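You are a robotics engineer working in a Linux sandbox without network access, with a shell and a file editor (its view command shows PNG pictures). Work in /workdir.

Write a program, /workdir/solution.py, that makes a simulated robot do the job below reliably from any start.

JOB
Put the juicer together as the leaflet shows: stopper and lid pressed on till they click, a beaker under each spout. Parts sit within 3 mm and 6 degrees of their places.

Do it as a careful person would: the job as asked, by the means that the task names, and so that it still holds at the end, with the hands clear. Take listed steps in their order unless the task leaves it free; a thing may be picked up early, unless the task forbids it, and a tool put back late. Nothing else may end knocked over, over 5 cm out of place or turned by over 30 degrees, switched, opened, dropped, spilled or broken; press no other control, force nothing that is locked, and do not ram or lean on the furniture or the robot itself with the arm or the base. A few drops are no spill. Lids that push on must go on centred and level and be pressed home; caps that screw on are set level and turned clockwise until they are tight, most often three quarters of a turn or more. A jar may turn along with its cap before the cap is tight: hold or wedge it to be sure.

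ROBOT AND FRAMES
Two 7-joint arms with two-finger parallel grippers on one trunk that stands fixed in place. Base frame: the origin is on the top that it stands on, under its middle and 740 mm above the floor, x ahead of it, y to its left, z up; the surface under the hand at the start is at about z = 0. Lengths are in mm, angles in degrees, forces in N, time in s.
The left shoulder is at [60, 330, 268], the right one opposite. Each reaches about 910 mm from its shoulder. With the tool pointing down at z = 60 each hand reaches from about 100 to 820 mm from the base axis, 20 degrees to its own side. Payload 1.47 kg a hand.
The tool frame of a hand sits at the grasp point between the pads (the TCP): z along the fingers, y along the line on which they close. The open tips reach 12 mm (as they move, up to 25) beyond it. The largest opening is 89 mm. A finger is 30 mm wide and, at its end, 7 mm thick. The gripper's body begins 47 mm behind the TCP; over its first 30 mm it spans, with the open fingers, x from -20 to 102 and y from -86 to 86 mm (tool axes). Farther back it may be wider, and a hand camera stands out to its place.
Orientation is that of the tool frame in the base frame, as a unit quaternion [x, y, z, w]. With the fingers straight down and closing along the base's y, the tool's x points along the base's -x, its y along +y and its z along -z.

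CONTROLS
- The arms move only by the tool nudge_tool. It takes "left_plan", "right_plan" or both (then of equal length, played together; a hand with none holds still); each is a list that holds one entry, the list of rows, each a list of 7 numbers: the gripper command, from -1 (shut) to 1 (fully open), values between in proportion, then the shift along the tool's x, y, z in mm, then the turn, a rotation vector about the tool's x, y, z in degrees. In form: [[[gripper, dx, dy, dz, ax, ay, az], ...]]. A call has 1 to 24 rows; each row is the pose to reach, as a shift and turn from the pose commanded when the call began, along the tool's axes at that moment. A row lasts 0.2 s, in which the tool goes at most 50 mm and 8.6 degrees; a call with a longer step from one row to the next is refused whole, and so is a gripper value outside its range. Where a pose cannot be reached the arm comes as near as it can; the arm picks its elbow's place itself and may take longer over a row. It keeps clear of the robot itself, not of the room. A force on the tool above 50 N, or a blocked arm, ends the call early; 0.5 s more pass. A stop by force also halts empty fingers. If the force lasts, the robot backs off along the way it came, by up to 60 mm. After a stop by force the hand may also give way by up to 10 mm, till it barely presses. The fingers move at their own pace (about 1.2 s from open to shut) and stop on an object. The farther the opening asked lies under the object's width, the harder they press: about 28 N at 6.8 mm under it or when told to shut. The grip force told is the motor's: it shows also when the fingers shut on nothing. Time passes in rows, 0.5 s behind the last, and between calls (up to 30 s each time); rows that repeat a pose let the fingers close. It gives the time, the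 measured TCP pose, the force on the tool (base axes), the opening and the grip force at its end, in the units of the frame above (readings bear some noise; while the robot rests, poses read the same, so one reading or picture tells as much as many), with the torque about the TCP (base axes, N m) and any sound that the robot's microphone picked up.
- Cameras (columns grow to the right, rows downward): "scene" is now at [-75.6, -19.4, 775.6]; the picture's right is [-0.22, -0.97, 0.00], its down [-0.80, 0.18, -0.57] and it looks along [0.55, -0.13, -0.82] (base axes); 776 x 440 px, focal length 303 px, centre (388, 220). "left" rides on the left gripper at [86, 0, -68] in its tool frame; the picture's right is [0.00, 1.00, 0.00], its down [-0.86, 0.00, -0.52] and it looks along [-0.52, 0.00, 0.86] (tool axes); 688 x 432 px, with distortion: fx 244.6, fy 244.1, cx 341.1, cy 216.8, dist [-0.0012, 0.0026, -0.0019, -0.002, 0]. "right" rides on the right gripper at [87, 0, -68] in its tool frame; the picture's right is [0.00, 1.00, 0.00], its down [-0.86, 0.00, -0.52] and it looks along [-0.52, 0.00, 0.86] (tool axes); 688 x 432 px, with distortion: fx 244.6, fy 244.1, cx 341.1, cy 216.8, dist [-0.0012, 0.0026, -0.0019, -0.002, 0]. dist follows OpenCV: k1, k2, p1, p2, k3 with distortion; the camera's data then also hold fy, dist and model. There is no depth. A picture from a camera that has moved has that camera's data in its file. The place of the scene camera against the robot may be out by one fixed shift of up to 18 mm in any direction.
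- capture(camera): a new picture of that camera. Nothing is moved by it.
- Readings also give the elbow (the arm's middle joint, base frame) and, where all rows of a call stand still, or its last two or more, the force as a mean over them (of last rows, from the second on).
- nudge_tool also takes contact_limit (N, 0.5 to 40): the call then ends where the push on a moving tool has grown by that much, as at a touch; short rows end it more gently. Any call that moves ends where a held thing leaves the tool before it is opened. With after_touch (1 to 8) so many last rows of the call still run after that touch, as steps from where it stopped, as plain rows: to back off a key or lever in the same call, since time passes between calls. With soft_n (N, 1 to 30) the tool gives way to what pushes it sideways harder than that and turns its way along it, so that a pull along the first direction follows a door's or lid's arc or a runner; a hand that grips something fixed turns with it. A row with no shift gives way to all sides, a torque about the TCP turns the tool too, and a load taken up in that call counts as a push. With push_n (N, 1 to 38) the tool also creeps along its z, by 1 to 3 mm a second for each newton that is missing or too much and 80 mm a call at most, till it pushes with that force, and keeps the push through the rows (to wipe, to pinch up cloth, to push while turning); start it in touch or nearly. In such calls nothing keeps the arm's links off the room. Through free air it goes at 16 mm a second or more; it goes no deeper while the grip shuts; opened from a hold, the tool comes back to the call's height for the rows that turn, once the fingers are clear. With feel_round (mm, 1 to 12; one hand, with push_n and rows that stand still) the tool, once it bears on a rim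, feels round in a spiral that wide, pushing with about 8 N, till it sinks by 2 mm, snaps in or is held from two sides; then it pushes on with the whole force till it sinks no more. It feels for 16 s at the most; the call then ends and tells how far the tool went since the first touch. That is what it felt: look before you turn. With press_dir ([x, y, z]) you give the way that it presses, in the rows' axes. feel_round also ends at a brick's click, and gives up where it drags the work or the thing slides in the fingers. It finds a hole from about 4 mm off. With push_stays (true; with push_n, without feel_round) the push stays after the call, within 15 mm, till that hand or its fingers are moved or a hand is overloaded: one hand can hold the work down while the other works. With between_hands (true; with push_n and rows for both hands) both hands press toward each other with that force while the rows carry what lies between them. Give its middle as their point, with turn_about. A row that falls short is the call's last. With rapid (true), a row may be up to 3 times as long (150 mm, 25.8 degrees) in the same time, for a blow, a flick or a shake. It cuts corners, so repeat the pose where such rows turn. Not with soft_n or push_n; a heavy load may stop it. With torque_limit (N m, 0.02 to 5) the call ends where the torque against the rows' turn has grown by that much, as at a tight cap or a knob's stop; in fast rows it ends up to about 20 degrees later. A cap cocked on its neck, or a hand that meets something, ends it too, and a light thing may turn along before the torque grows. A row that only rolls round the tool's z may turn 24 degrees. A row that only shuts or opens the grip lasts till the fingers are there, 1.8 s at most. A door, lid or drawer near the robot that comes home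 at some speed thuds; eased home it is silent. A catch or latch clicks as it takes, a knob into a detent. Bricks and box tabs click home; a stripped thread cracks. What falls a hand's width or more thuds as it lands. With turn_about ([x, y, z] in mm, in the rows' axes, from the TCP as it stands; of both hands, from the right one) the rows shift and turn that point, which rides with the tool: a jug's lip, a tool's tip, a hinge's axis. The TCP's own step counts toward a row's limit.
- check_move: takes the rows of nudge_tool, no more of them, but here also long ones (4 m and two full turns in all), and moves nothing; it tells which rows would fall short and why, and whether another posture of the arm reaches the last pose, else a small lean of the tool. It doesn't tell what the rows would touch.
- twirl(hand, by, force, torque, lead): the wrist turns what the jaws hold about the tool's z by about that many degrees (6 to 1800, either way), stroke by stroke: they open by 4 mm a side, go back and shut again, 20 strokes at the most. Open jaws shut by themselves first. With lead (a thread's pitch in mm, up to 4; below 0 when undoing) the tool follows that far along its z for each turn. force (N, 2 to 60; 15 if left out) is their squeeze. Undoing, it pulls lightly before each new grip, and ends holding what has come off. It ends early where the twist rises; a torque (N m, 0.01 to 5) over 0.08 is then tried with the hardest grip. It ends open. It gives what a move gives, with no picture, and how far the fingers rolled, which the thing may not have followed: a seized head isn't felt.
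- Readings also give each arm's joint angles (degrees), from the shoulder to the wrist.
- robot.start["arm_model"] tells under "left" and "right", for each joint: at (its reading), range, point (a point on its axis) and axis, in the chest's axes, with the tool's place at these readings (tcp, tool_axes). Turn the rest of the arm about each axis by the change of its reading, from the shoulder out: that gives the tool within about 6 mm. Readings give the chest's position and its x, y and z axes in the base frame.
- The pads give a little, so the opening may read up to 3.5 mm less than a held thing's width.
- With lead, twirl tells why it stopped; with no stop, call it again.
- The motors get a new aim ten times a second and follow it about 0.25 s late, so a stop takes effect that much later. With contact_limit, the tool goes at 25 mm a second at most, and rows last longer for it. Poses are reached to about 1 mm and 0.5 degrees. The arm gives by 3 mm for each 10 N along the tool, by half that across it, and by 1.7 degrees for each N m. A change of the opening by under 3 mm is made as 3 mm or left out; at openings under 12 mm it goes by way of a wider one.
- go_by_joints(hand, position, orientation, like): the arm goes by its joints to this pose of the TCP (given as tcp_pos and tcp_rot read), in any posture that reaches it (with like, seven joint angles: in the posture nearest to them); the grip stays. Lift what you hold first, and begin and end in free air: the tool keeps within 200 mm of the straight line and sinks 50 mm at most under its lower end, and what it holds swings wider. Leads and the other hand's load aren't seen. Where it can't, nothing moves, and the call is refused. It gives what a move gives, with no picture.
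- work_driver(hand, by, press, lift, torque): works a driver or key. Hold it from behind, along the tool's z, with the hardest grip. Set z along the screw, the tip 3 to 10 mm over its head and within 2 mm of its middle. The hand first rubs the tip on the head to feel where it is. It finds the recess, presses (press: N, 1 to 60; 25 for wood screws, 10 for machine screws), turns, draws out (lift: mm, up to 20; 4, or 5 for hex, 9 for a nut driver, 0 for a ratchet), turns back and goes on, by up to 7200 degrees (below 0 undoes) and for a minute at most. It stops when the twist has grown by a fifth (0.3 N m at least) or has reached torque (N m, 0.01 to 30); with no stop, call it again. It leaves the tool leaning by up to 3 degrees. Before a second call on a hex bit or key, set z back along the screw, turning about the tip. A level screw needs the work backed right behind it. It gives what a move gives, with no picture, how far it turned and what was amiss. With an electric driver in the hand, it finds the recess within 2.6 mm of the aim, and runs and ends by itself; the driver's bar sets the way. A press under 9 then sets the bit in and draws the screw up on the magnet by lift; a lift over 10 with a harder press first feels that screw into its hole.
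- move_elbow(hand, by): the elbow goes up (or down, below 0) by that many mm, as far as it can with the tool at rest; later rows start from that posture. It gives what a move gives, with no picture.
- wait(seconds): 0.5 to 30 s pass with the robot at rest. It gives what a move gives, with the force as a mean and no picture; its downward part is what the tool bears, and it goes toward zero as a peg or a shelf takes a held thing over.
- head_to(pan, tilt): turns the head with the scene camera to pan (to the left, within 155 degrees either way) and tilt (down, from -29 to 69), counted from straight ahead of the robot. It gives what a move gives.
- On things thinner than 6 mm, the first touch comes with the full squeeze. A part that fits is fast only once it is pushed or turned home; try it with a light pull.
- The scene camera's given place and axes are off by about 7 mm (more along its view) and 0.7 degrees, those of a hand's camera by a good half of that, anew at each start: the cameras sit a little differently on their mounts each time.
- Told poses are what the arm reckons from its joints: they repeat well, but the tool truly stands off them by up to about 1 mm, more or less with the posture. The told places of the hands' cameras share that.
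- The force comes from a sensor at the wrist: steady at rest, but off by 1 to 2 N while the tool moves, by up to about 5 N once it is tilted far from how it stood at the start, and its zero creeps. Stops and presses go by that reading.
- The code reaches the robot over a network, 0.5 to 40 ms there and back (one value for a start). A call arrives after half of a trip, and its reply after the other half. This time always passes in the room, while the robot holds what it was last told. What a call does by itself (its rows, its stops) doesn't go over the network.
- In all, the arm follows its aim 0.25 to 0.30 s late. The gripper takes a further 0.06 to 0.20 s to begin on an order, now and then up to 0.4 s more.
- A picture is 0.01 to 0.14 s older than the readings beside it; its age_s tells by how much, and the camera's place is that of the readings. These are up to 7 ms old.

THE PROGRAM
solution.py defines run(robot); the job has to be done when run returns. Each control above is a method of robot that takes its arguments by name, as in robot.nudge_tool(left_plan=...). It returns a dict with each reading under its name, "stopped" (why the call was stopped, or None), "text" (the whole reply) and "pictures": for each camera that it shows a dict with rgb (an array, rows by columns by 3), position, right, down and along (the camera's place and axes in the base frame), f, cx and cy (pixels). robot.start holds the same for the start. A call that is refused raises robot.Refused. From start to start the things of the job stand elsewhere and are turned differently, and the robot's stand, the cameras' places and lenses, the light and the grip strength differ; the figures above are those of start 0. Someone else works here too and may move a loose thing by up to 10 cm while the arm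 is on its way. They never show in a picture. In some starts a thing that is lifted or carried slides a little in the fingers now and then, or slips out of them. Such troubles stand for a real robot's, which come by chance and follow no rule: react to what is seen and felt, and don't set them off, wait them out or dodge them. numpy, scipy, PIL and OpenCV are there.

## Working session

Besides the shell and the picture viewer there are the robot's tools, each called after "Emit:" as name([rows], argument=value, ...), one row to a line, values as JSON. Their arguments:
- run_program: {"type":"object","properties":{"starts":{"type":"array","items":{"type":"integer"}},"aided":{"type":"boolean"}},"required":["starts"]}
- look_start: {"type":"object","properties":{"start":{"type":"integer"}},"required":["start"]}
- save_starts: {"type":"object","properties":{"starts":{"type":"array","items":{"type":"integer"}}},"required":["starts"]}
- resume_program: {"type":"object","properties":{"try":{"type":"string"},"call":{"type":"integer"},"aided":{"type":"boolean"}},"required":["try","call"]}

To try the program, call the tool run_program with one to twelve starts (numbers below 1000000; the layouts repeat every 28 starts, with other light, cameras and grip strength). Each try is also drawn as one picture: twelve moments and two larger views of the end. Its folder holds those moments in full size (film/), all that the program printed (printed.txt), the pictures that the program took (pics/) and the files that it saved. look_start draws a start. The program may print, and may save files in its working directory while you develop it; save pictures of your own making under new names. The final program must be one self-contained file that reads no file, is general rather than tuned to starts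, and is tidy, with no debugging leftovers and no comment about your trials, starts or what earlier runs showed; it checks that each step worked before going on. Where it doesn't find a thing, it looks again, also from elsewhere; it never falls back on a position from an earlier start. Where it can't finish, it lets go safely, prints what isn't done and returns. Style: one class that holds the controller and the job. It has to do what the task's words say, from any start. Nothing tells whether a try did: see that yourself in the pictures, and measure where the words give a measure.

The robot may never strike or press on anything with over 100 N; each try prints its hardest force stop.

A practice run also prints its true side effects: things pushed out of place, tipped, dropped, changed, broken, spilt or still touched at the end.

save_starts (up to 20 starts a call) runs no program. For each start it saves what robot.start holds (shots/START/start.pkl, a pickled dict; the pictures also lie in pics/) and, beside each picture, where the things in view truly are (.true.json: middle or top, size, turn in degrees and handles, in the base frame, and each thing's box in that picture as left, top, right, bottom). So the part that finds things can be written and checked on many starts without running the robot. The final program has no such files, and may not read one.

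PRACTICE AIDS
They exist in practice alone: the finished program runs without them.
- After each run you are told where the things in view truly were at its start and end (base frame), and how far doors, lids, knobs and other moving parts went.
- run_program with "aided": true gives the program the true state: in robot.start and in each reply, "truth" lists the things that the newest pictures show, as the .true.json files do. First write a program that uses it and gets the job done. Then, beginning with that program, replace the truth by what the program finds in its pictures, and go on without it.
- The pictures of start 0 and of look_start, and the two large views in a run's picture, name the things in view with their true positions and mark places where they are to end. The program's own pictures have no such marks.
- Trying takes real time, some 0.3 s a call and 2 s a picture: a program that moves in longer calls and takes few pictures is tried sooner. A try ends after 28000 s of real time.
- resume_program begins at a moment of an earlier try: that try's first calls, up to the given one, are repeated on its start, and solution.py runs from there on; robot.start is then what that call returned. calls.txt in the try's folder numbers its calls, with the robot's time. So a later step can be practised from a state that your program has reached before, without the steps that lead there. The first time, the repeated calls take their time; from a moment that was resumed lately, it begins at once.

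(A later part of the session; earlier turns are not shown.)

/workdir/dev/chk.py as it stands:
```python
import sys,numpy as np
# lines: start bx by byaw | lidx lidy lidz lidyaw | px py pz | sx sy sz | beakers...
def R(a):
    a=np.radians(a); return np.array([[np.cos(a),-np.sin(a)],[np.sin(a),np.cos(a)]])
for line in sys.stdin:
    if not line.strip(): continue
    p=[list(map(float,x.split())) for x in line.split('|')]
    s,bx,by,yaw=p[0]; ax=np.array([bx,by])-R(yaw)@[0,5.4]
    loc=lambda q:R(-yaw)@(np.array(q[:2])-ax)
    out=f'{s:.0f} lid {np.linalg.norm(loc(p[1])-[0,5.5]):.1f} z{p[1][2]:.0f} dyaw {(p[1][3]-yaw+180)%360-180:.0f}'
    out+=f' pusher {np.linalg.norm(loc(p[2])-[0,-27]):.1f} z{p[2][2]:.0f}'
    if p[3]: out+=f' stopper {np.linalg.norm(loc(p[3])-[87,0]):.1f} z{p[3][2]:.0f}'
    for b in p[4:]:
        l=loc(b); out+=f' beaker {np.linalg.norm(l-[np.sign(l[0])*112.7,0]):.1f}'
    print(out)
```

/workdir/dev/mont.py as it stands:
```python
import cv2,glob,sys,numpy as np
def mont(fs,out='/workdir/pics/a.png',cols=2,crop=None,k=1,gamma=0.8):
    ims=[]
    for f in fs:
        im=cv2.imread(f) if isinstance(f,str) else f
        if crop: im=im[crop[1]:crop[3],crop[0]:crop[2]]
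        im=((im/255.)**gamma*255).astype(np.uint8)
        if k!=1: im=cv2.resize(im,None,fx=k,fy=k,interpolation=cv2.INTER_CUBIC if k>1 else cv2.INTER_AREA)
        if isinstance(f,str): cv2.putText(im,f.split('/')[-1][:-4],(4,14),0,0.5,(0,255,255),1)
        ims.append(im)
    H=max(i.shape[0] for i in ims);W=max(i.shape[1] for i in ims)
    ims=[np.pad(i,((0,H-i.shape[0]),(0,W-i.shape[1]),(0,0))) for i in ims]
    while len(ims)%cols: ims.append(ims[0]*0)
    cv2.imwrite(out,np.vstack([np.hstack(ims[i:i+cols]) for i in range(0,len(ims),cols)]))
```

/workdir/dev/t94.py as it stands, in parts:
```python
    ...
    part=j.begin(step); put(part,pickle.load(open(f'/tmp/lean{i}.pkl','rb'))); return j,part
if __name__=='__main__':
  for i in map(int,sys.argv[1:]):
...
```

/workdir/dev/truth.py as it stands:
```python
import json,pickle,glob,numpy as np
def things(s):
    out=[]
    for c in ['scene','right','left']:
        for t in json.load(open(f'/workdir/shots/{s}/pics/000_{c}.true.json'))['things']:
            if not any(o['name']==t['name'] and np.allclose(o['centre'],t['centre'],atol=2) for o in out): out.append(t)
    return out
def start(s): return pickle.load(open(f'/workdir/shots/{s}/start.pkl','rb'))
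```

Emit:
run_program(starts=[338,339,340,341,342,343,344,345,346,347,348,349])

```text
start 338: the program ran to its end; ended at 1695 s after 876 calls; force stops 0; side effects: none; picture: runs/039_start338/film.png
truly, at the start (base frame, mm): juicer base middle [189.0, -142.0, 99.0], turned -16.0 degrees; juicer bowl middle [226.0, -458.0, 31.0], turned 174.0 degrees; wiper cage middle [299.0, 34.0, 36.0], turned -85.0 degrees; strainer middle [432.0, 22.0, 43.0], turned 87.0 degrees; auger middle [168.0, 71.0, 49.0], turned 100.0 degrees; pusher middle [379.0, 134.0, 39.0], turned 87.0 degrees; beaker middle [600.0, -219.0, 50.0], turned -103.0 degrees; beaker middle [336.0, -706.0, 50.0], turned 156.0 degrees; spout stopper middle [351.0, -287.0, 13.0], turned -53.0 degrees; juicer lid middle [614.0, -460.0, 58.0], turned 26.0 degrees; stopper holder middle [483.0, -390.0, 8.0], turned -90.0 degrees; empty carrot pouch middle [293.0, 270.0, 60.0], turned 0.0 degrees; empty kale pouch middle [428.0, 270.0, 60.0], turned 0.0 degrees; leaflet middle [644.0, 125.0, 133.0], turned -90.0 degrees
truly, at the end (base frame, mm): juicer base middle [228.0, -153.0, 99.0], turned -15.0 degrees; juicer bowl middle [230.0, -151.0, 149.0], turned -16.0 degrees; pusher middle [220.0, -183.0, 269.0], turned -6.0 degrees; beaker middle [483.0, -377.0, 43.0], turned -180.0 degrees; juicer lid middle [228.0, -152.0, 233.0], turned -15.0 degrees; small croquette middle [223.0, -892.0, 17.0], turned -90.0 degrees; blue bridge middle [240.0, 595.0, 5.0], turned -90.0 degrees; filling stand middle [357.0, 595.0, 71.0], turned -90.0 degrees; small croquette middle [143.0, -892.0, 17.0], turned -90.0 degrees
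auger: the auger did not come away
beaker: the right arm did not get there: stopped (right hand): the held thing left the tool; the commanded pose is now the measured one
beaker: the left hand is held up on its way
beaker: the right arm did not get there: stopped (right hand): the held thing left the tool; the commanded pose is now the measured one
Not done: beaker

start 339: the program ran to its end; ended at 691 s after 456 calls; force stops 0; side effects: none; picture: runs/039_start339/film.png
truly, at the start (base frame, mm): juicer base middle [261.0, -169.0, 99.0], turned 34.0 degrees; juicer bowl middle [130.0, -503.0, 31.0], turned 5.0 degrees; wiper cage middle [305.0, 77.0, 36.0], turned 9.0 degrees; strainer middle [460.0, -171.0, 43.0], turned 91.0 degrees; auger middle [8.0, 132.0, 49.0], turned -118.0 degrees; pusher middle [128.0, -4.0, 39.0], turned 6.0 degrees; beaker middle [364.0, 191.0, 50.0], turned -5.0 degrees; beaker middle [411.0, -638.0, 50.0], turned 39.0 degrees; spout stopper middle [369.0, -330.0, 13.0], turned -60.0 degrees; juicer lid middle [568.0, -419.0, 58.0], turned -136.0 degrees; leaflet middle [602.0, 120.0, 133.0], turned -90.0 degrees; empty kale pouch middle [378.0, 320.0, 60.0], turned 0.0 degrees; empty carrot pouch middle [243.0, 320.0, 60.0], turned 0.0 degrees; stopper holder middle [433.0, -340.0, 8.0], turned -90.0 degrees; empty carrot pouch middle [378.0, 405.0, 60.0], turned 0.0 degrees
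truly, at the end (base frame, mm): juicer base middle [261.0, -169.0, 99.0], turned 34.0 degrees; juicer bowl middle [262.0, -166.0, 149.0], turned 34.0 degrees; wiper cage middle [265.0, -174.0, 159.0], turned 33.0 degrees; strainer middle [265.0, -174.0, 166.0], turned -116.0 degrees; auger middle [264.0, -173.0, 172.0], turned -69.0 degrees; pusher middle [280.0, -196.0, 268.0], turned -176.0 degrees; beaker middle [359.0, -111.0, 50.0], turned -166.0 degrees; beaker middle [169.0, -236.0, 50.0], turned -24.0 degrees; spout stopper middle [337.0, -125.0, 161.0], turned 127.0 degrees; juicer lid middle [262.0, -169.0, 232.0], turned 35.0 degrees; filling stand middle [307.0, 645.0, 71.0], turned -90.0 degrees; small croquette middle [172.0, -842.0, 17.0], turned -90.0 degrees; short divider middle [279.0, -910.0, 27.0], turned -90.0 degrees; long divider middle [327.0, -910.0, 27.0], turned -90.0 degrees; chicken bite middle [173.0, -911.0, 20.0], turned -90.0 degrees; small croquette middle [92.0, -842.0, 17.0], turned -90.0 degrees
stopper: the stopper did not come away
The juicer is put together.

start 340: the program ran to its end; ended at 967 s after 609 calls; force stops 0; side effects: none; picture: runs/039_start340/film.png
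truly, at the start (base frame, mm): juicer base middle [337.0, -330.0, 99.0], turned -178.0 degrees; juicer bowl middle [217.0, -561.0, 31.0], turned 89.0 degrees; wiper cage middle [145.0, 2.0, 36.0], turned -45.0 degrees; strainer middle [442.0, -28.0, 43.0], turned -149.0 degrees; auger middle [209.0, 184.0, 49.0], turned -141.0 degrees; pusher middle [359.0, 181.0, 39.0], turned 62.0 degrees; beaker middle [475.0, 103.0, 50.0], turned -74.0 degrees; beaker middle [409.0, -688.0, 50.0], turned 131.0 degrees; spout stopper middle [486.0, -281.0, 13.0], turned 110.0 degrees; juicer lid middle [453.0, -528.0, 58.0], turned -89.0 degrees; stopper holder middle [483.0, -390.0, 8.0], turned -90.0 degrees; empty carrot pouch middle [293.0, 270.0, 60.0], turned 0.0 degrees; empty kale pouch middle [428.0, 270.0, 60.0], turned 0.0 degrees
truly, at the end (base frame, mm): juicer base middle [337.0, -330.0, 99.0], turned -178.0 degrees; juicer bowl middle [335.0, -332.0, 149.0], turned -179.0 degrees; pusher middle [337.0, -298.0, 268.0], turned 35.0 degrees; beaker middle [449.0, -320.0, 50.0], turned 108.0 degrees; beaker middle [224.0, -328.0, 50.0], turned 103.0 degrees; spout stopper middle [250.0, -326.0, 161.0], turned 92.0 degrees; juicer lid middle [337.0, -330.0, 232.0], turned -178.0 degrees; small croquette middle [223.0, -892.0, 17.0], turned -90.0 degrees; filling stand middle [357.0, 595.0, 71.0], turned -90.0 degrees; small croquette middle [143.0, -892.0, 17.0], turned -90.0 degrees
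beaker: the right arm did not get there: stopped (right hand): the held thing left the tool; the commanded pose is now the measured one
beaker: the beaker slipped out of the fingers
The juicer is put together.

start 341: the program ran to its end; ended at 647 s after 410 calls; force stops 0; side effects: none; picture: runs/039_start341/film.png
truly, at the start (base frame, mm): juicer base middle [240.0, 62.0, 99.0], turned 130.0 degrees; juicer bowl middle [231.0, -180.0, 31.0], turned 29.0 degrees; wiper cage middle [238.0, 257.0, 36.0], turned -5.0 degrees; strainer middle [457.0, 142.0, 43.0], turned 22.0 degrees; auger middle [269.0, 412.0, 49.0], turned -68.0 degrees; pusher middle [374.0, 256.0, 39.0], turned -4.0 degrees; beaker middle [464.0, 258.0, 50.0], turned -91.0 degrees; beaker middle [662.0, -52.0, 50.0], turned 26.0 degrees; spout stopper middle [512.0, 9.0, 13.0], turned -26.0 degrees; juicer lid middle [572.0, -319.0, 58.0], turned 123.0 degrees; empty kale pouch middle [428.0, 520.0, 60.0], turned 0.0 degrees; empty carrot pouch middle [293.0, 520.0, 60.0], turned 0.0 degrees; stopper holder middle [483.0, -140.0, 8.0], turned -90.0 degrees; empty carrot pouch middle [428.0, 605.0, 60.0], turned 0.0 degrees; empty kale pouch middle [293.0, 605.0, 60.0], turned 0.0 degrees; leaflet middle [640.0, 396.0, 133.0], turned -89.0 degrees
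truly, at the end (base frame, mm): juicer base middle [240.0, 62.0, 99.0], turned 130.0 degrees; juicer bowl middle [236.0, 63.0, 149.0], turned 130.0 degrees; pusher middle [264.0, 83.0, 268.0], turned -113.0 degrees; beaker middle [173.0, 151.0, 50.0], turned 107.0 degrees; beaker middle [315.0, -22.0, 50.0], turned 156.0 degrees; spout stopper middle [188.0, 133.0, 161.0], turned -75.0 degrees; juicer lid middle [240.0, 62.0, 232.0], turned 130.0 degrees; short divider middle [329.0, -710.0, 27.0], turned -90.0 degrees; chicken bite middle [223.0, -711.0, 20.0], turned -90.0 degrees; rice roll slice middle [223.0, -778.0, 16.0], turned -90.0 degrees; long divider middle [377.0, -710.0, 27.0], turned -90.0 degrees; chicken bite middle [143.0, -711.0, 20.0], turned -90.0 degrees; small croquette middle [222.0, -642.0, 17.0], turned -90.0 degrees; rice roll slice middle [143.0, -778.0, 16.0], turned -90.0 degrees; steel food tray middle [183.0, -710.0, 6.0], turned -90.0 degrees; divider holder middle [353.0, -710.0, 7.0], turned -90.0 degrees
The juicer is put together.

start 342: the program ran to its end; ended at 1210 s after 717 calls; force stops 0; side effects: none; picture: runs/039_start342/film.png
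truly, at the start (base frame, mm): juicer base middle [220.0, 137.0, 99.0], turned 42.0 degrees; juicer bowl middle [208.0, -94.0, 31.0], turned -2.0 degrees; wiper cage middle [272.0, 320.0, 36.0], turned -90.0 degrees; strainer middle [460.0, 154.0, 43.0], turned -78.0 degrees; auger middle [233.0, 435.0, 49.0], turned 89.0 degrees; pusher middle [406.0, 336.0, 39.0], turned 51.0 degrees; beaker middle [478.0, 456.0, 50.0], turned -77.0 degrees; beaker middle [172.0, -245.0, 50.0], turned 129.0 degrees; spout stopper middle [411.0, -108.0, 13.0], turned -168.0 degrees; juicer lid middle [455.0, -219.0, 58.0], turned 88.0 degrees; empty kale pouch middle [428.0, 570.0, 60.0], turned 0.0 degrees; leaflet middle [638.0, 411.0, 133.0], turned -89.0 degrees; empty carrot pouch middle [293.0, 570.0, 60.0], turned 0.0 degrees; empty carrot pouch middle [428.0, 655.0, 60.0], turned 0.0 degrees; empty kale pouch middle [293.0, 655.0, 60.0], turned 0.0 degrees; stopper holder middle [483.0, -90.0, 8.0], turned -90.0 degrees
truly, at the end (base frame, mm): juicer base middle [220.0, 137.0, 99.0], turned 42.0 degrees; juicer bowl middle [221.0, 141.0, 149.0], turned 42.0 degrees; pusher middle [242.0, 114.0, 268.0], turned 79.0 degrees; beaker middle [306.0, 208.0, 50.0], turned 127.0 degrees; beaker middle [140.0, 58.0, 50.0], turned 29.0 degrees; spout stopper middle [288.0, 192.0, 161.0], turned -119.0 degrees; juicer lid middle [220.0, 137.0, 232.0], turned 43.0 degrees; empty kale pouch middle [293.0, 655.0, 60.0], turned 0.0 degrees; rice roll slice middle [223.0, -728.0, 16.0], turned -90.0 degrees; short divider middle [329.0, -660.0, 27.0], turned -90.0 degrees; chicken bite middle [223.0, -661.0, 20.0], turned -90.0 degrees; rice roll slice middle [143.0, -728.0,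 16.0], turned -90.0 degrees; long divider middle [377.0, -660.0, 27.0], turned -90.0 degrees; chicken bite middle [143.0, -661.0, 20.0], turned -90.0 degrees; empty carrot pouch middle [428.0, 655.0, 60.0], turned 0.0 degrees; steel food tray middle [183.0, -660.0, 6.0], turned -90.0 degrees
bowl: the bowl does not go into its place
beaker: the left arm did not get there: stopped (left hand): the held thing left the tool; the commanded pose is now the measured one
beaker: the beaker cannot be set down there as it sits in the fingers
The juicer is put together.

start 343: the program ran to its end; ended at 805 s after 506 calls; force stops 0; side effects: none; picture: runs/039_start343/film.png
truly, at the start (base frame, mm): juicer base middle [195.0, -492.0, 99.0], turned 126.0 degrees; juicer bowl middle [209.0, -785.0, 31.0], turned 120.0 degrees; wiper cage middle [252.0, -293.0, 36.0], turned 162.0 degrees; strainer middle [417.0, -345.0, 43.0], turned 143.0 degrees; auger middle [187.0, -104.0, 49.0], turned -75.0 degrees; pusher middle [375.0, -106.0, 39.0], turned -13.0 degrees; beaker middle [477.0, -146.0, 50.0], turned -162.0 degrees; beaker middle [301.0, -1025.0, 50.0], turned 89.0 degrees; spout stopper middle [452.0, -518.0, 13.0], turned -142.0 degrees; juicer lid middle [467.0, -835.0, 58.0], turned -112.0 degrees; empty kale pouch middle [428.0, -30.0, 60.0], turned 0.0 degrees; empty carrot pouch middle [293.0, -30.0, 60.0], turned 0.0 degrees; empty carrot pouch middle [428.0, 55.0, 60.0], turned 0.0 degrees; empty kale pouch middle [293.0, 55.0, 60.0], turned 0.0 degrees; leaflet middle [641.0, -225.0, 133.0], turned -93.0 degrees; thumb nut middle [483.0, 250.0, 10.0], turned -90.0 degrees
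truly, at the end (base frame, mm): juicer base middle [230.0, -467.0, 99.0], turned 126.0 degrees; juicer bowl middle [227.0, -467.0, 149.0], turned 126.0 degrees; auger middle [235.0, -464.0, 172.0], turned 156.0 degrees; pusher middle [255.0, -449.0, 268.0], turned 140.0 degrees; beaker middle [169.0, -373.0, 50.0], turned -3.0 degrees; beaker middle [300.0, -555.0, 50.0], turned -62.0 degrees; juicer lid middle [230.0, -468.0, 232.0], turned 126.0 degrees
The juicer is put together.

start 344: the program ran to its end; ended at 909 s after 552 calls; force stops 0; side effects: none; picture: runs/039_start344/film.png
truly, at the start (base frame, mm): juicer base middle [245.0, 143.0, 99.0], turned -29.0 degrees; juicer bowl middle [277.0, -91.0, 31.0], turned -10.0 degrees; wiper cage middle [241.0, 324.0, 36.0], turned -95.0 degrees; strainer middle [461.0, 334.0, 43.0], turned 78.0 degrees; auger middle [302.0, 464.0, 49.0], turned -20.0 degrees; beaker middle [437.0, 468.0, 50.0], turned -117.0 degrees; beaker middle [282.0, -283.0, 50.0], turned -67.0 degrees; spout stopper middle [444.0, -393.0, 13.0], turned 59.0 degrees; juicer lid middle [511.0, -230.0, 58.0], turned -42.0 degrees; empty kale pouch middle [428.0, 570.0, 60.0], turned 0.0 degrees; empty carrot pouch middle [293.0, 570.0, 60.0], turned 0.0 degrees; empty carrot pouch middle [428.0, 655.0, 60.0], turned 0.0 degrees; leaflet middle [639.0, 427.0, 133.0], turned -91.0 degrees; empty kale pouch middle [293.0, 655.0, 60.0], turned 0.0 degrees; stopper holder middle [483.0, -90.0, 8.0], turned -90.0 degrees
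truly, at the end (base frame, mm): juicer base middle [283.0, 160.0, 99.0], turned -27.0 degrees; juicer bowl middle [287.0, 161.0, 149.0], turned -26.0 degrees; pusher middle [269.0, 132.0, 268.0], turned -32.0 degrees; beaker middle [381.0, 104.0, 50.0], turned -10.0 degrees; beaker middle [181.0, 207.0, 50.0], turned -56.0 degrees; spout stopper middle [360.0, 117.0, 161.0], turned -40.0 degrees; juicer lid middle [284.0, 160.0, 232.0], turned -26.0 degrees; empty kale pouch middle [293.0, 655.0, 60.0], turned 0.0 degrees; rice roll slice middle [223.0, -728.0, 16.0], turned -90.0 degrees; short divider middle [329.0, -660.0, 27.0], turned -90.0 degrees; chicken bite middle [223.0, -661.0, 20.0], turned -90.0 degrees; empty carrot pouch middle [293.0, 570.0, 60.0], turned 0.0 degrees; rice roll slice middle [143.0, -728.0, 16.0], turned -90.0 degrees; long divider middle [377.0, -660.0, 27.0], turned -90.0 degrees; chicken bite middle [143.0, -661.0, 20.0], turned -90.0 degrees; empty carrot pouch middle [428.0, 655.0, 60.0], turned 0.0 degrees
auger: the auger did not come away
The juicer is put together.

start 345: the program ran to its end; ended at 558 s after 376 calls; force stops 0; side effects: none; picture: runs/039_start345/film.png
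truly, at the start (base frame, mm): juicer base middle [205.0, -160.0, 99.0], turned -64.0 degrees; juicer bowl middle [345.0, -410.0, 31.0], turned -96.0 degrees; wiper cage middle [290.0, 103.0, 36.0], turned -86.0 degrees; strainer middle [450.0, 30.0, 43.0], turned 89.0 degrees; auger middle [223.0, 231.0, 49.0], turned -160.0 degrees; pusher middle [158.0, 1.0, 39.0], turned 99.0 degrees; beaker middle [444.0, 293.0, 50.0], turned 5.0 degrees; beaker middle [450.0, -590.0, 50.0], turned 33.0 degrees; spout stopper middle [225.0, -379.0, 13.0], turned 30.0 degrees; juicer lid middle [497.0, -130.0, 58.0], turned -56.0 degrees; stopper holder middle [483.0, -290.0, 8.0], turned -90.0 degrees; leaflet middle [641.0, 206.0, 133.0], turned -92.0 degrees; empty kale pouch middle [428.0, 370.0, 60.0], turned 0.0 degrees; empty carrot pouch middle [293.0, 370.0, 60.0], turned 0.0 degrees
truly, at the end (base frame, mm): juicer base middle [205.0, -160.0, 99.0], turned -64.0 degrees; juicer bowl middle [210.0, -162.0, 149.0], turned -64.0 degrees; wiper cage middle [201.0, -163.0, 159.0], turned -64.0 degrees; strainer middle [200.0, -162.0, 166.0], turned -34.0 degrees; auger middle [201.0, -163.0, 172.0], turned -135.0 degrees; pusher middle [179.0, -174.0, 268.0], turned 95.0 degrees; beaker middle [152.0, -61.0, 50.0], turned -164.0 degrees; beaker middle [250.0, -264.0, 50.0], turned 164.0 degrees; juicer lid middle [206.0, -160.0, 232.0], turned -63.0 degrees; small croquette middle [223.0, -792.0, 17.0], turned -90.0 degrees; blue bridge middle [240.0, 695.0, 5.0], turned -90.0 degrees; short divider middle [329.0, -860.0, 27.0], turned -90.0 degrees; chicken bite middle [223.0, -861.0, 20.0], turned -90.0 degrees; small croquette middle [143.0, -792.0, 17.0], turned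 -90.0 degrees; filling stand middle [357.0, 695.0, 71.0], turned -90.0 degrees; long divider middle [377.0, -860.0, 27.0], turned -90.0 degrees
The juicer is put together.

start 346: the program ran to its end; ended at 899 s after 561 calls; force stops 0; side effects: none; picture: runs/039_start346/film.png
truly, at the start (base frame, mm): juicer base middle [233.0, 81.0, 99.0], turned -152.0 degrees; juicer bowl middle [185.0, -159.0, 31.0], turned -178.0 degrees; wiper cage middle [245.0, 291.0, 36.0], turned -46.0 degrees; strainer middle [505.0, 103.0, 43.0], turned -44.0 degrees; auger middle [403.0, 311.0, 49.0], turned 150.0 degrees; pusher middle [282.0, 487.0, 39.0], turned 169.0 degrees; beaker middle [482.0, 437.0, 50.0], turned 25.0 degrees; beaker middle [271.0, -342.0, 50.0], turned 137.0 degrees; spout stopper middle [357.0, -92.0, 13.0], turned -1.0 degrees; juicer lid middle [420.0, -272.0, 58.0], turned -93.0 degrees; stopper holder middle [483.0, -90.0, 8.0], turned -90.0 degrees; empty carrot pouch middle [293.0, 570.0, 60.0], turned 0.0 degrees; empty kale pouch middle [428.0, 570.0, 60.0], turned 0.0 degrees; leaflet middle [642.0, 400.0, 133.0], turned -90.0 degrees; empty kale pouch middle [293.0, 655.0, 60.0], turned 0.0 degrees; empty carrot pouch middle [428.0, 655.0, 60.0], turned 0.0 degrees
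truly, at the end (base frame, mm): juicer base middle [233.0, 81.0, 99.0], turned -152.0 degrees; juicer bowl middle [232.0, 78.0, 149.0], turned -153.0 degrees; pusher middle [218.0, 110.0, 269.0], turned 60.0 degrees; beaker middle [331.0, 137.0, 50.0], turned -177.0 degrees; beaker middle [131.0, 32.0, 50.0], turned 27.0 degrees; spout stopper middle [153.0, 46.0, 161.0], turned -154.0 degrees; juicer lid middle [233.0, 81.0, 233.0], turned -152.0 degrees; empty kale pouch middle [293.0, 655.0, 60.0], turned 0.0 degrees; rice roll slice middle [223.0, -728.0, 16.0], turned -90.0 degrees; short divider middle [329.0, -660.0, 27.0], turned -90.0 degrees; chicken bite middle [223.0, -661.0, 20.0], turned -90.0 degrees; rice roll slice middle [143.0, -728.0, 16.0], turned -90.0 degrees; long divider middle [377.0, -660.0, 27.0], turned -90.0 degrees; chicken bite middle [143.0, -661.0, 20.0], turned -90.0 degrees; empty carrot pouch middle [428.0, 655.0, 60.0], turned 0.0 degrees; steel food tray middle [183.0, -660.0, 6.0], turned -90.0 degrees
beaker: the left arm did not get there: stopped (left hand): the held thing left the tool; the commanded pose is now the measured one
beaker: the left hand is held up on its way
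The juicer is put together.

start 347: the program ran to its end; ended at 707 s after 464 calls; force stops 0; side effects: none; picture: runs/039_start347/film.png
truly, at the start (base frame, mm): juicer base middle [261.0, 49.0, 99.0], turned 102.0 degrees; juicer bowl middle [337.0, -257.0, 31.0], turned -89.0 degrees; wiper cage middle [296.0, 298.0, 36.0], turned -7.0 degrees; strainer middle [444.0, 300.0, 43.0], turned 114.0 degrees; auger middle [272.0, 416.0, 49.0], turned -12.0 degrees; pusher middle [369.0, 442.0, 39.0], turned 72.0 degrees; beaker middle [413.0, 139.0, 50.0], turned -85.0 degrees; beaker middle [499.0, -466.0, 50.0], turned -76.0 degrees; spout stopper middle [530.0, -1.0, 13.0], turned 170.0 degrees; juicer lid middle [613.0, -198.0, 58.0], turned -96.0 degrees; empty carrot pouch middle [293.0, 520.0, 60.0], turned 0.0 degrees; empty kale pouch middle [428.0, 520.0, 60.0], turned 0.0 degrees; stopper holder middle [483.0, -140.0, 8.0], turned -90.0 degrees; leaflet middle [643.0, 390.0, 133.0], turned -91.0 degrees; empty kale pouch middle [293.0, 605.0, 60.0], turned 0.0 degrees; empty carrot pouch middle [428.0, 605.0, 60.0], turned 0.0 degrees
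truly, at the end (base frame, mm): juicer base middle [261.0, 49.0, 99.0], turned 102.0 degrees; juicer bowl middle [258.0, 51.0, 149.0], turned 103.0 degrees; pusher middle [292.0, 55.0, 268.0], turned -171.0 degrees; beaker middle [242.0, 158.0, 50.0], turned 65.0 degrees; beaker middle [291.0, -60.0, 50.0], turned 26.0 degrees; spout stopper middle [247.0, 135.0, 161.0], turned 124.0 degrees; juicer lid middle [261.0, 49.0, 232.0], turned 103.0 degrees; short divider middle [329.0, -710.0, 27.0], turned -90.0 degrees; empty kale pouch middle [293.0, 605.0, 60.0], turned 0.0 degrees; chicken bite middle [223.0, -711.0, 20.0], turned -90.0 degrees; rice roll slice middle [223.0, -778.0, 16.0], turned -90.0 degrees; long divider middle [377.0, -710.0, 27.0], turned -90.0 degrees; chicken bite middle [143.0, -711.0, 20.0], turned -90.0 degrees; small croquette middle [222.0, -642.0, 17.0], turned -90.0 degrees; rice roll slice middle [143.0, -778.0, 16.0], turned -90.0 degrees; steel food tray middle [183.0, -710.0, 6.0], turned -90.0 degrees
The juicer is put together.

start 348: the program ran to its end; ended at 1051 s after 683 calls; force stops 0; side effects: none; picture: runs/039_start348/film.png
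truly, at the start (base frame, mm): juicer base middle [363.0, 0.0, 99.0], turned -90.0 degrees; juicer bowl middle [291.0, -189.0, 31.0], turned -175.0 degrees; wiper cage middle [302.0, 151.0, 36.0], turned 175.0 degrees; strainer middle [458.0, 183.0, 43.0], turned -50.0 degrees; auger middle [100.0, 169.0, 49.0], turned -5.0 degrees; pusher middle [206.0, 384.0, 39.0], turned 145.0 degrees; beaker middle [303.0, 308.0, 50.0], turned 87.0 degrees; beaker middle [366.0, -384.0, 50.0], turned -47.0 degrees; spout stopper middle [329.0, -459.0, 13.0], turned 114.0 degrees; juicer lid middle [544.0, -333.0, 58.0], turned -73.0 degrees; empty kale pouch middle [428.0, 470.0, 60.0], turned 0.0 degrees; stopper holder middle [483.0, -190.0, 8.0], turned -90.0 degrees; leaflet middle [642.0, 336.0, 133.0], turned -88.0 degrees; empty carrot pouch middle [293.0, 470.0, 60.0], turned 0.0 degrees; empty carrot pouch middle [428.0, 555.0, 60.0], turned 0.0 degrees; empty kale pouch middle [293.0, 555.0, 60.0], turned 0.0 degrees
truly, at the end (base frame, mm): juicer base middle [363.0, 0.0, 99.0], turned -90.0 degrees; juicer bowl middle [366.0, -3.0, 149.0], turned -89.0 degrees; pusher middle [332.0, -1.0, 268.0], turned -133.0 degrees; beaker middle [358.0, 111.0, 50.0], turned 136.0 degrees; beaker middle [359.0, -112.0, 50.0], turned 118.0 degrees; spout stopper middle [360.0, -87.0, 161.0], turned 145.0 degrees; juicer lid middle [364.0, 0.0, 232.0], turned -89.0 degrees; short divider middle [329.0, -760.0, 27.0], turned -90.0 degrees; chicken bite middle [223.0, -761.0, 20.0], turned -90.0 degrees; small croquette middle [223.0, -692.0, 17.0], turned -90.0 degrees; long divider middle [377.0, -760.0, 27.0], turned -90.0 degrees; rice roll slice middle [223.0, -828.0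, 16.0], turned -90.0 degrees; chicken bite middle [143.0, -761.0, 20.0], turned -90.0 degrees; blue bridge middle [240.0, 795.0, 5.0], turned -90.0 degrees; small croquette middle [143.0, -692.0, 17.0], turned -90.0 degrees; steel food tray middle [183.0, -760.0, 6.0], turned -90.0 degrees
auger: the left arm did not get there: stopped (left hand): the held thing left the tool; the commanded pose is now the measured one
beaker: the beaker slipped out of the fingers
The juicer is put together.

start 349: the program ran to its end; ended at 667 s after 440 calls; force stops 0; side effects: none; picture: runs/039_start349/film.png
truly, at the start (base frame, mm): juicer base middle [395.0, -135.0, 99.0], turned 89.0 degrees; juicer bowl middle [119.0, -513.0, 31.0], turned -38.0 degrees; wiper cage middle [122.0, 22.0, 36.0], turned 78.0 degrees; strainer middle [321.0, 29.0, 43.0], turned 82.0 degrees; auger middle [295.0, 158.0, 49.0], turned -93.0 degrees; pusher middle [74.0, 218.0, 39.0], turned 81.0 degrees; beaker middle [391.0, 176.0, 50.0], turned -170.0 degrees; beaker middle [495.0, -614.0, 50.0], turned -7.0 degrees; spout stopper middle [291.0, -257.0, 13.0], turned 137.0 degrees; juicer lid middle [459.0, -481.0, 58.0], turned -77.0 degrees; leaflet middle [560.0, 203.0, 133.0], turned -89.0 degrees; empty kale pouch middle [378.0, 320.0, 60.0], turned 0.0 degrees; empty carrot pouch middle [243.0, 320.0, 60.0], turned 0.0 degrees; empty carrot pouch middle [378.0, 405.0, 60.0], turned 0.0 degrees; stopper holder middle [433.0, -340.0, 8.0], turned -90.0 degrees; empty kale pouch middle [243.0, 405.0, 60.0], turned 0.0 degrees
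truly, at the end (base frame, mm): juicer base middle [395.0, -135.0, 99.0], turned 89.0 degrees; juicer bowl middle [392.0, -132.0, 149.0], turned 89.0 degrees; pusher middle [425.0, -135.0, 269.0], turned 5.0 degrees; beaker middle [402.0, -22.0, 50.0], turned 98.0 degrees; beaker middle [396.0, -248.0, 50.0], turned 69.0 degrees; spout stopper middle [400.0, -48.0, 161.0], turned -72.0 degrees; juicer lid middle [394.0, -135.0, 233.0], turned 90.0 degrees; filling stand middle [307.0, 645.0, 71.0], turned -90.0 degrees; small croquette middle [172.0, -842.0, 17.0], turned -90.0 degrees; short divider middle [279.0, -910.0, 27.0], turned -90.0 degrees; long divider middle [327.0, -910.0, 27.0], turned -90.0 degrees; chicken bite middle [173.0, -911.0, 20.0], turned -90.0 degrees; small croquette middle [92.0, -842.0, 17.0], turned -90.0 degrees; divider holder middle [303.0, -910.0, 7.0], turned -90.0 degrees
auger: the auger did not come away
The juicer is put together.
```

View /workdir/runs/039_start338/film.png

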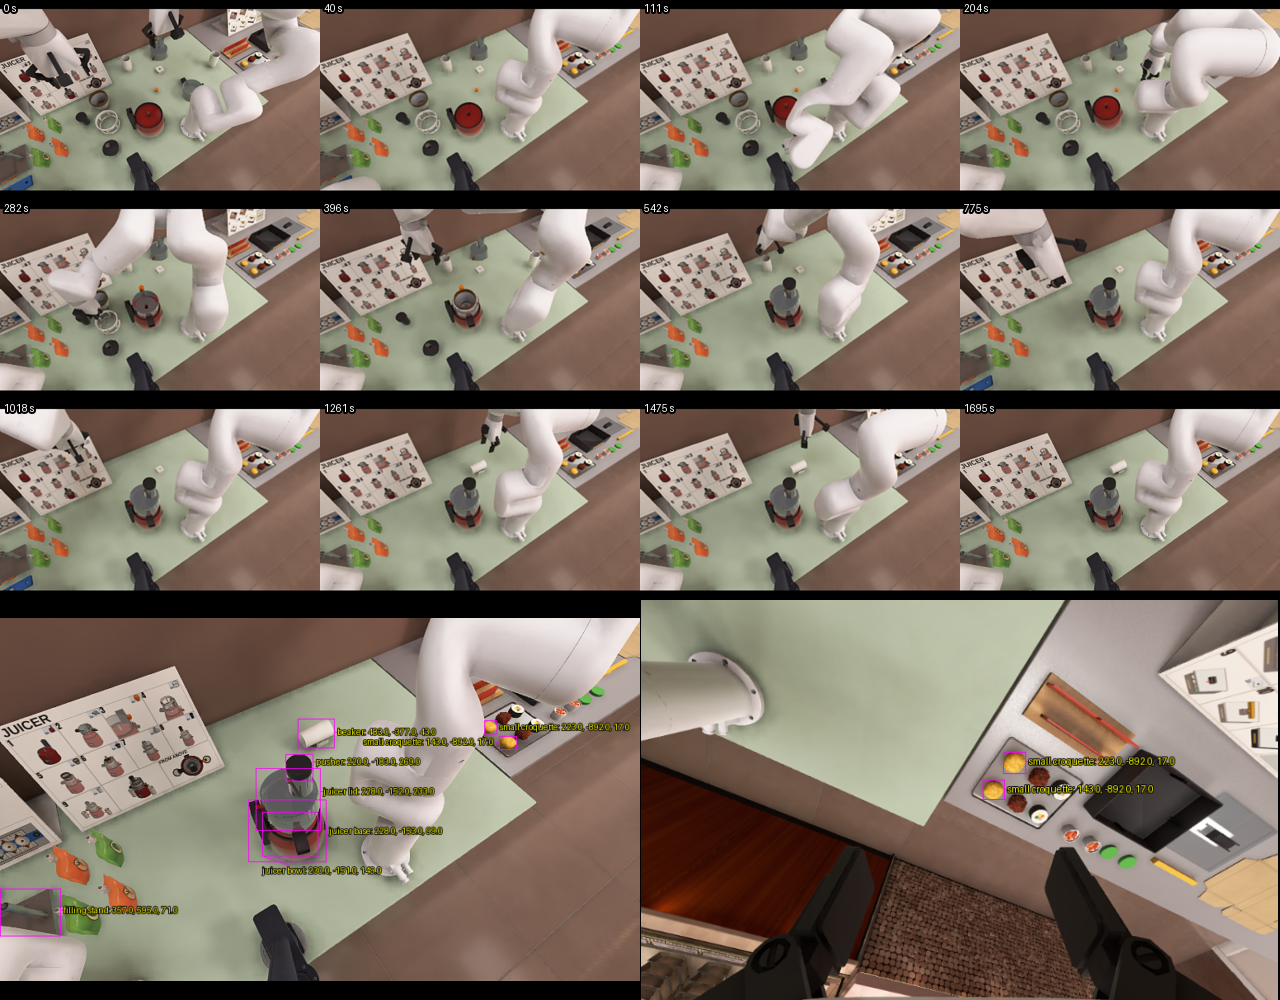

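```bash
cd /workdir && python3 dev/chk.py <<'E'
339 261 -169 34|262 -169 232 35|280 -196 268|337 -125 161|359 -111|169 -236
340 337 -330 -178.3|337 -330 232 -178|337 -298 268|250 -326 161|449 -320|224 -328
341 240 62 129.7|240 62 232 130|264 83 268|188 133 161|173 151|315 -22
342 220 137 42|220 137 232 43|242 114 268|288 192 161|306 208|140 58
343 230 -467 126|230 -468 232 126|255 -449 268||169 -373|300 -555
344 283 160 -27|284 160 232 -26|269 132 268|360 117 161|381 104|181 207
345 205 -160 -64.4|206 -160 232 -63|179 -174 268||152 -61|250 -264
346 233 81 -152|233 81 233 -152|218 110 269|153 46 161|331 137|131 32
347 261 49 102.4|261 49 232 103|292 55 268|247 135 161|242 158|291 -60
348 363 0 -90|364 0 232 -89|332 -1 268|360 -87 161|358 111|359 -112
349 395 -135 89|394 -135 233 90|425 -135 269|400 -48 161|402 -22|396 -248
E
head -5 runs/039_start338/calls.txt | cut -c1-300; grep -n "left the tool\|held" runs/039_start338/calls.txt | cut -c1-200; wc -l runs/039_start338/calls.txt; ls runs/039_start338/pics | wc -l
```

```text
339 lid 1.1 z232 dyaw 1 pusher 0.9 z268 stopper 0.9 z161 beaker 1.6 beaker 1.7
340 lid 0.1 z232 dyaw 0 pusher 1.0 z268 stopper 1.2 z161 beaker 1.4 beaker 0.2
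341 lid 0.1 z232 dyaw 0 pusher 1.0 z268 stopper 0.8 z161 beaker 1.4 beaker 1.4
342 lid 0.1 z232 dyaw 1 pusher 1.1 z268 stopper 0.8 z161 beaker 1.4 beaker 0.4
343 lid 0.9 z232 dyaw 0 pusher 1.6 z268 beaker 0.9 beaker 0.6
344 lid 1.0 z232 dyaw 1 pusher 1.1 z268 stopper 2.3 z161 beaker 0.0 beaker 1.1
345 lid 0.9 z232 dyaw 1 pusher 3.2 z268 beaker 0.6 beaker 1.2
346 lid 0.1 z233 dyaw 0 pusher 0.4 z269 stopper 1.3 z161 beaker 2.0 beaker 0.9
347 lid 0.1 z232 dyaw 1 pusher 1.2 z268 stopper 0.6 z161 beaker 2.2 beaker 0.5
348 lid 0.9 z232 dyaw 1 pusher 1.7 z268 stopper 2.4 z161 beaker 1.7 beaker 1.6
349 lid 0.9 z233 dyaw 1 pusher 2.5 z269 stopper 1.9 z161 beaker 0.6 beaker 2.4
1 2.8 s go_by_joints
2 5.3 s go_by_joints
3 11.4 s go_by_joints
4 11.4 s capture
5 13.8 s go_by_joints
874 runs/039_start338/calls.txt
440
```

```bash
cd /workdir && ls runs/039_start338/pics | tail -130 | grep png | tr '\n' ' '; cat runs/039_start338/pics/$(ls runs/039_start338/pics | grep json | tail -1); cat dev/dv.py; grep -v "nudge_tool\|go_by_joints$\|capture$" runs/039_start338/calls.txt | head; awk '$2>1000 && $2<1300' runs/039_start338/calls.txt | awk '{printf "%s:%s:%s ", $1,$2,substr($4,1,2)}'
```

```text
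731_left.png 733_left.png 735_left.png 741_right.png 746_right.png 749_right.png 755_right.png 757_right.png 759_right.png 763_right.png 766_right.png 768_right.png 770_right.png 775_right.png 779_right.png 781_right.png 783_right.png 787_right.png 789_right.png 792_right.png 797_right.png 799_right.png 801_right.png 806_right.png 809_right.png 811_right.png 813_right.png 817_right.png 821_right.png 824_right.png 829_right.png 831_right.png 833_right.png 837_right.png 841_right.png 843_right.png 845_right.png 849_right.png 853_right.png 855_right.png 857_right.png 861_right.png 865_right.png 868_right.png 874_right.png 877_right.png 879_right.png 883_right.png 886_right.png 888_right.png 890_right.png 894_right.png 897_right.png 899_right.png 901_right.png 905_right.png 908_right.png 911_right.png 917_right.png 919_right.png 921_right.png 925_right.png 928_right.png 930_right.png 932_right.png {"position": [450.4, -244.1, 317.3], "right": [0.9646, 0.2637, 0.0019], "down": [0.2246, -0.8253, 0.5181], "along": [0.1382, -0.4994, -0.8553], "f": 244.6, "cx": 341.1, "cy": 216.8, "fy": 244.1, "dist": [-0.0012, 0.0026, -0.0019, -0.002, 0], "model": "radial", "age_s": 0.097}import sys,json,glob,os,time,pickle
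sys.path.insert(0,'/workdir/dev')
for _f in sorted(glob.glob('/workdir/src/[a-e]_*.py')): exec(compile(open(_f).read(),_f,'exec'),globals())
from mont import mont
import truth as TR
np.set_printoptions(precision=2,suppress=True,linewidth=160)
NAMES={'juicer base':'base','juicer bowl':'bowl','wiper cage':'cage','strainer':'strainer','auger':'auger','pusher':'pusher','beaker':'beaker','spout stopper':'stopper','juicer lid':'lid'}
OFF={'base':(0,5.4),'bowl':(1,8),'lid':(0,5.5)}
def true_things(L):
    out=[]
    for t in (TR.things(L) if isinstance(L,int) else L):
        k=NAMES.get(t['name'])
        if k: out.append(body(upright(t['centre'][0],t['centre'][1],t['foot_top_z'][0],t['yaw'])@upright(*(-np.array(OFF.get(k,(0,0))))),STANDING,k))
    return out
CAM=np.eye(4); CAM[:3,:3]=Rotation.from_matrix(np.array([[0,1,0],[-0.857,0,-0.515],[-0.515,0,0.857]]).T).as_matrix(); CAM[:3,3]=[86.5,0,-68]; CAM=CAM@pose([0.04,-0.25,0.67],[-0.15,0,0])
def load(f,mounts,gap=88.8):
    d=json.load(open(f[:-4]+'.json')); d['rgb']=cv2.imread(f)[...,::-1]; h=f[:-4].split('_')[-1]
    T=pose(d['position']); T[:3,:3]=np.array([d['right'],d['down'],d['along']]).T
    p=develop(d,h,T@inverse(CAM),gap,mounts.setdefault(h,body(pose(),MOUNT))); p.name=f.split('/')[-1][:-4]; p.rgb=d['rgb']; return p
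def colourise(ps):
    for h in {p.hand for p in ps}:
        t=table_colour([p for p in ps if p.hand==h])
        for p in ps:
            if p.hand==h: p.colours=colour_maps(p.image,t); p.table=t
def overlay(p,ts,others=(),size=450,pad=10,full=False,draw=True,gamma=0.7):
    uv=np.vstack([trace(p,t.pose,*edges_in_sight(p,t,list(ts)+list(others)))[0] for t in ts])
    if full or len(uv)<3: lo=np.zeros(2,int); hi=np.array(p.image.shape[1::-1])
    else: lo=np.maximum(uv.min(0)-pad,0).astype(int); hi=np.minimum(uv.max(0)+pad,p.image.shape[1::-1]).astype(int)
    k=size/max(hi-lo)
    im=cv2.resize(p.rgb[lo[1]:hi[1],lo[0]:hi[0],::-1],None,fx=k,fy=k,interpolation=cv2.INTER_CUBIC)
    im=((im/255.)**gamma*255).astype(np.uint8)
    if draw:
        for q in uv: cv2.circle(im,tuple((((q-lo+0.5)*k-0.5)*16).astype(int)),14,(255,255,0),-1,cv2.LINE_AA,4)
    cv2.putText(im,p.name,(2,12),0,0.45,(0,255,255),1)
    return im
def runpic(run,n):
    """picture n of a debug run with its logged state"""
    P,L=pickle.load(open(f'/workdir/runs/{run}/log.pkl','rb')); i=[p['n'] for p in P].index(n); e=P[i]; f=sorted(glob.glob(f'/workdir/runs/{run}/pics/*.png'),key=lambda f:int(f.split('/')[-1].split('_')[0]))[3+i]
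    M={e['hand']:body(e['mount'],MOUNT)}; p=load(f,M,e['gap']); p.tool=e['tool']; p.e=e
    if e['table'] is not None: p.colours=colour_maps(p.image,e['table'])
    p.things=[body(f,STANDING,k) for k,f in e['things']]; p.name=run[4:]+f' [{n}]'
    return p
548:1002.2:go 549:1002.2:ca 550:1003.1:nu 551:1005.6:nu 552:1005.6:ca 553:1006.4:nu 554:1008.6:nu 555:1009.5:nu 556:1011.3:nu 557:1011.3:ca 558:1012.1:nu 559:1014.3:nu 560:1015.2:nu 561:1015.2:ca 562:1017.6:go 563:1018.4:nu 564:1019.6:nu 565:1020.8:nu 566:1021.9:nu 567:1023.0:nu 568:1024.1:nu 569:1025.2:nu 570:1026.4:nu 571:1027.6:nu 572:1028.7:nu 573:1029.8:nu 574:1031.0:nu 575:1032.1:nu 576:1033.2:nu 577:1034.3:nu 578:1035.5:nu 579:1036.6:nu 580:1037.7:nu 581:1038.8:go 582:1038.8:ca 583:1039.9:nu 584:1039.9:ca 585:1041.4:nu 586:1045.4:nu 587:1048.1:nu 588:1049.6:nu 589:1050.8:nu 590:1051.9:nu 591:1052.6:nu 592:1054.7:nu 593:1055.6:nu 594:1057.6:go 595:1058.9:go 596:1060.0:nu 597:1060.0:ca 598:1062.9:go 599:1063.7:go 600:1063.7:ca 601:1072.2:go 602:1075.1:go 603:1077.9:go 604:1079.8:nu 605:1081.3:go 606:1082.4:go 607:1082.4:ca 608:1083.2:nu 609:1085.7:nu 610:1085.7:ca 611:1086.5:nu 612:1088.7:nu 613:1089.6:nu 614:1091.4:nu 615:1091.4:ca 616:1092.2:nu 617:1094.3:nu 618:1095.3:nu 619:1095.3:ca 620:1097.5:go 621:1100.1:go 622:1101.3:go 623:1104.0:nu 624:1108.8:go 625:1110.3:nu 626:1110.3:ca 627:1113.7:go 628:1113.7:ca 629:1116.8:go 630:1116.8:ca 631:1132.0:go 632:1134.4:go 633:1135.9:nu 634:1139.3:go 635:1141.9:go 636:1143.0:go 637:1143.0:ca 638:1144.8:go 639:1146.3:go 640:1147.3:go 641:1148.4:nu 642:1148.4:ca 643:1149.8:go 644:1154.0:go 645:1155.2:go 646:1155.2:ca 647:1156.9:go 648:1158.8:go 649:1159.6:go 650:1159.6:ca 651:1171.6:go 652:1173.6:go 653:1175.3:go 654:1179.6:go 655:1182.4:go 656:1182.4:ca 657:1185.0:go 658:1185.0:ca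 659:1186.9:go 660:1186.9:ca 661:1192.6:go 662:1192.6:ca 663:1194.6:go 664:1194.6:ca 665:1197.1:go 666:1197.1:ca 667:1199.3:go 668:1201.1:go 669:1205.3:go 670:1208.2:go 671:1208.2:ca 672:1210.7:go 673:1210.7:ca 674:1212.6:go 675:1212.7:ca 676:1218.2:go 677:1218.2:ca 678:1220.2:go 679:1220.2:ca 680:1222.5:go 681:1222.6:ca 682:1243.4:go 683:1245.9:go 684:1247.1:nu 685:1251.4:go 686:1252.3:go 687:1252.3:ca 688:1261.3:go 689:1262.0:go 690:1262.9:go 691:1262.9:ca 692:1264.0:nu 693:1267.9:nu 694:1267.9:ca 695:1269.9:nu 696:1270.6:nu 697:1272.8:go 698:1274.7:go 699:1276.3:nu 700:1276.3:ca 701:1279.5:go 702:1279.5:ca 703:1282.7:go 704:1282.7:ca 705:1294.8:nu 706:1299.2:go 
```

```bash
cd /workdir/dev && cat > t96.py <<'E'
from dv import *
run='039_start338'
fs=sorted(glob.glob(f'/workdir/runs/{run}/pics/*.png'),key=lambda f:int(f.split('/')[-1].split('_')[0]))
caps=[int(l.split()[0]) for l in open(f'/workdir/runs/{run}/calls.txt') if 'capture' in l]
print(len(fs),len(caps))
F=dict(zip(caps,fs[3:]))
if __name__=='__main__':
    ims=[]
    for c in caps:
        if 618<c<740:
            im=cv2.imread(F[c]); cv2.putText(im,str(c),(5,30),0,1,(0,255,255),2); ims.append(cv2.resize(im,None,fx=.46,fy=.46))
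    mont(ims,'/tmp/m.png',5)
E
python3 t96.py
```

```text
220 217
```

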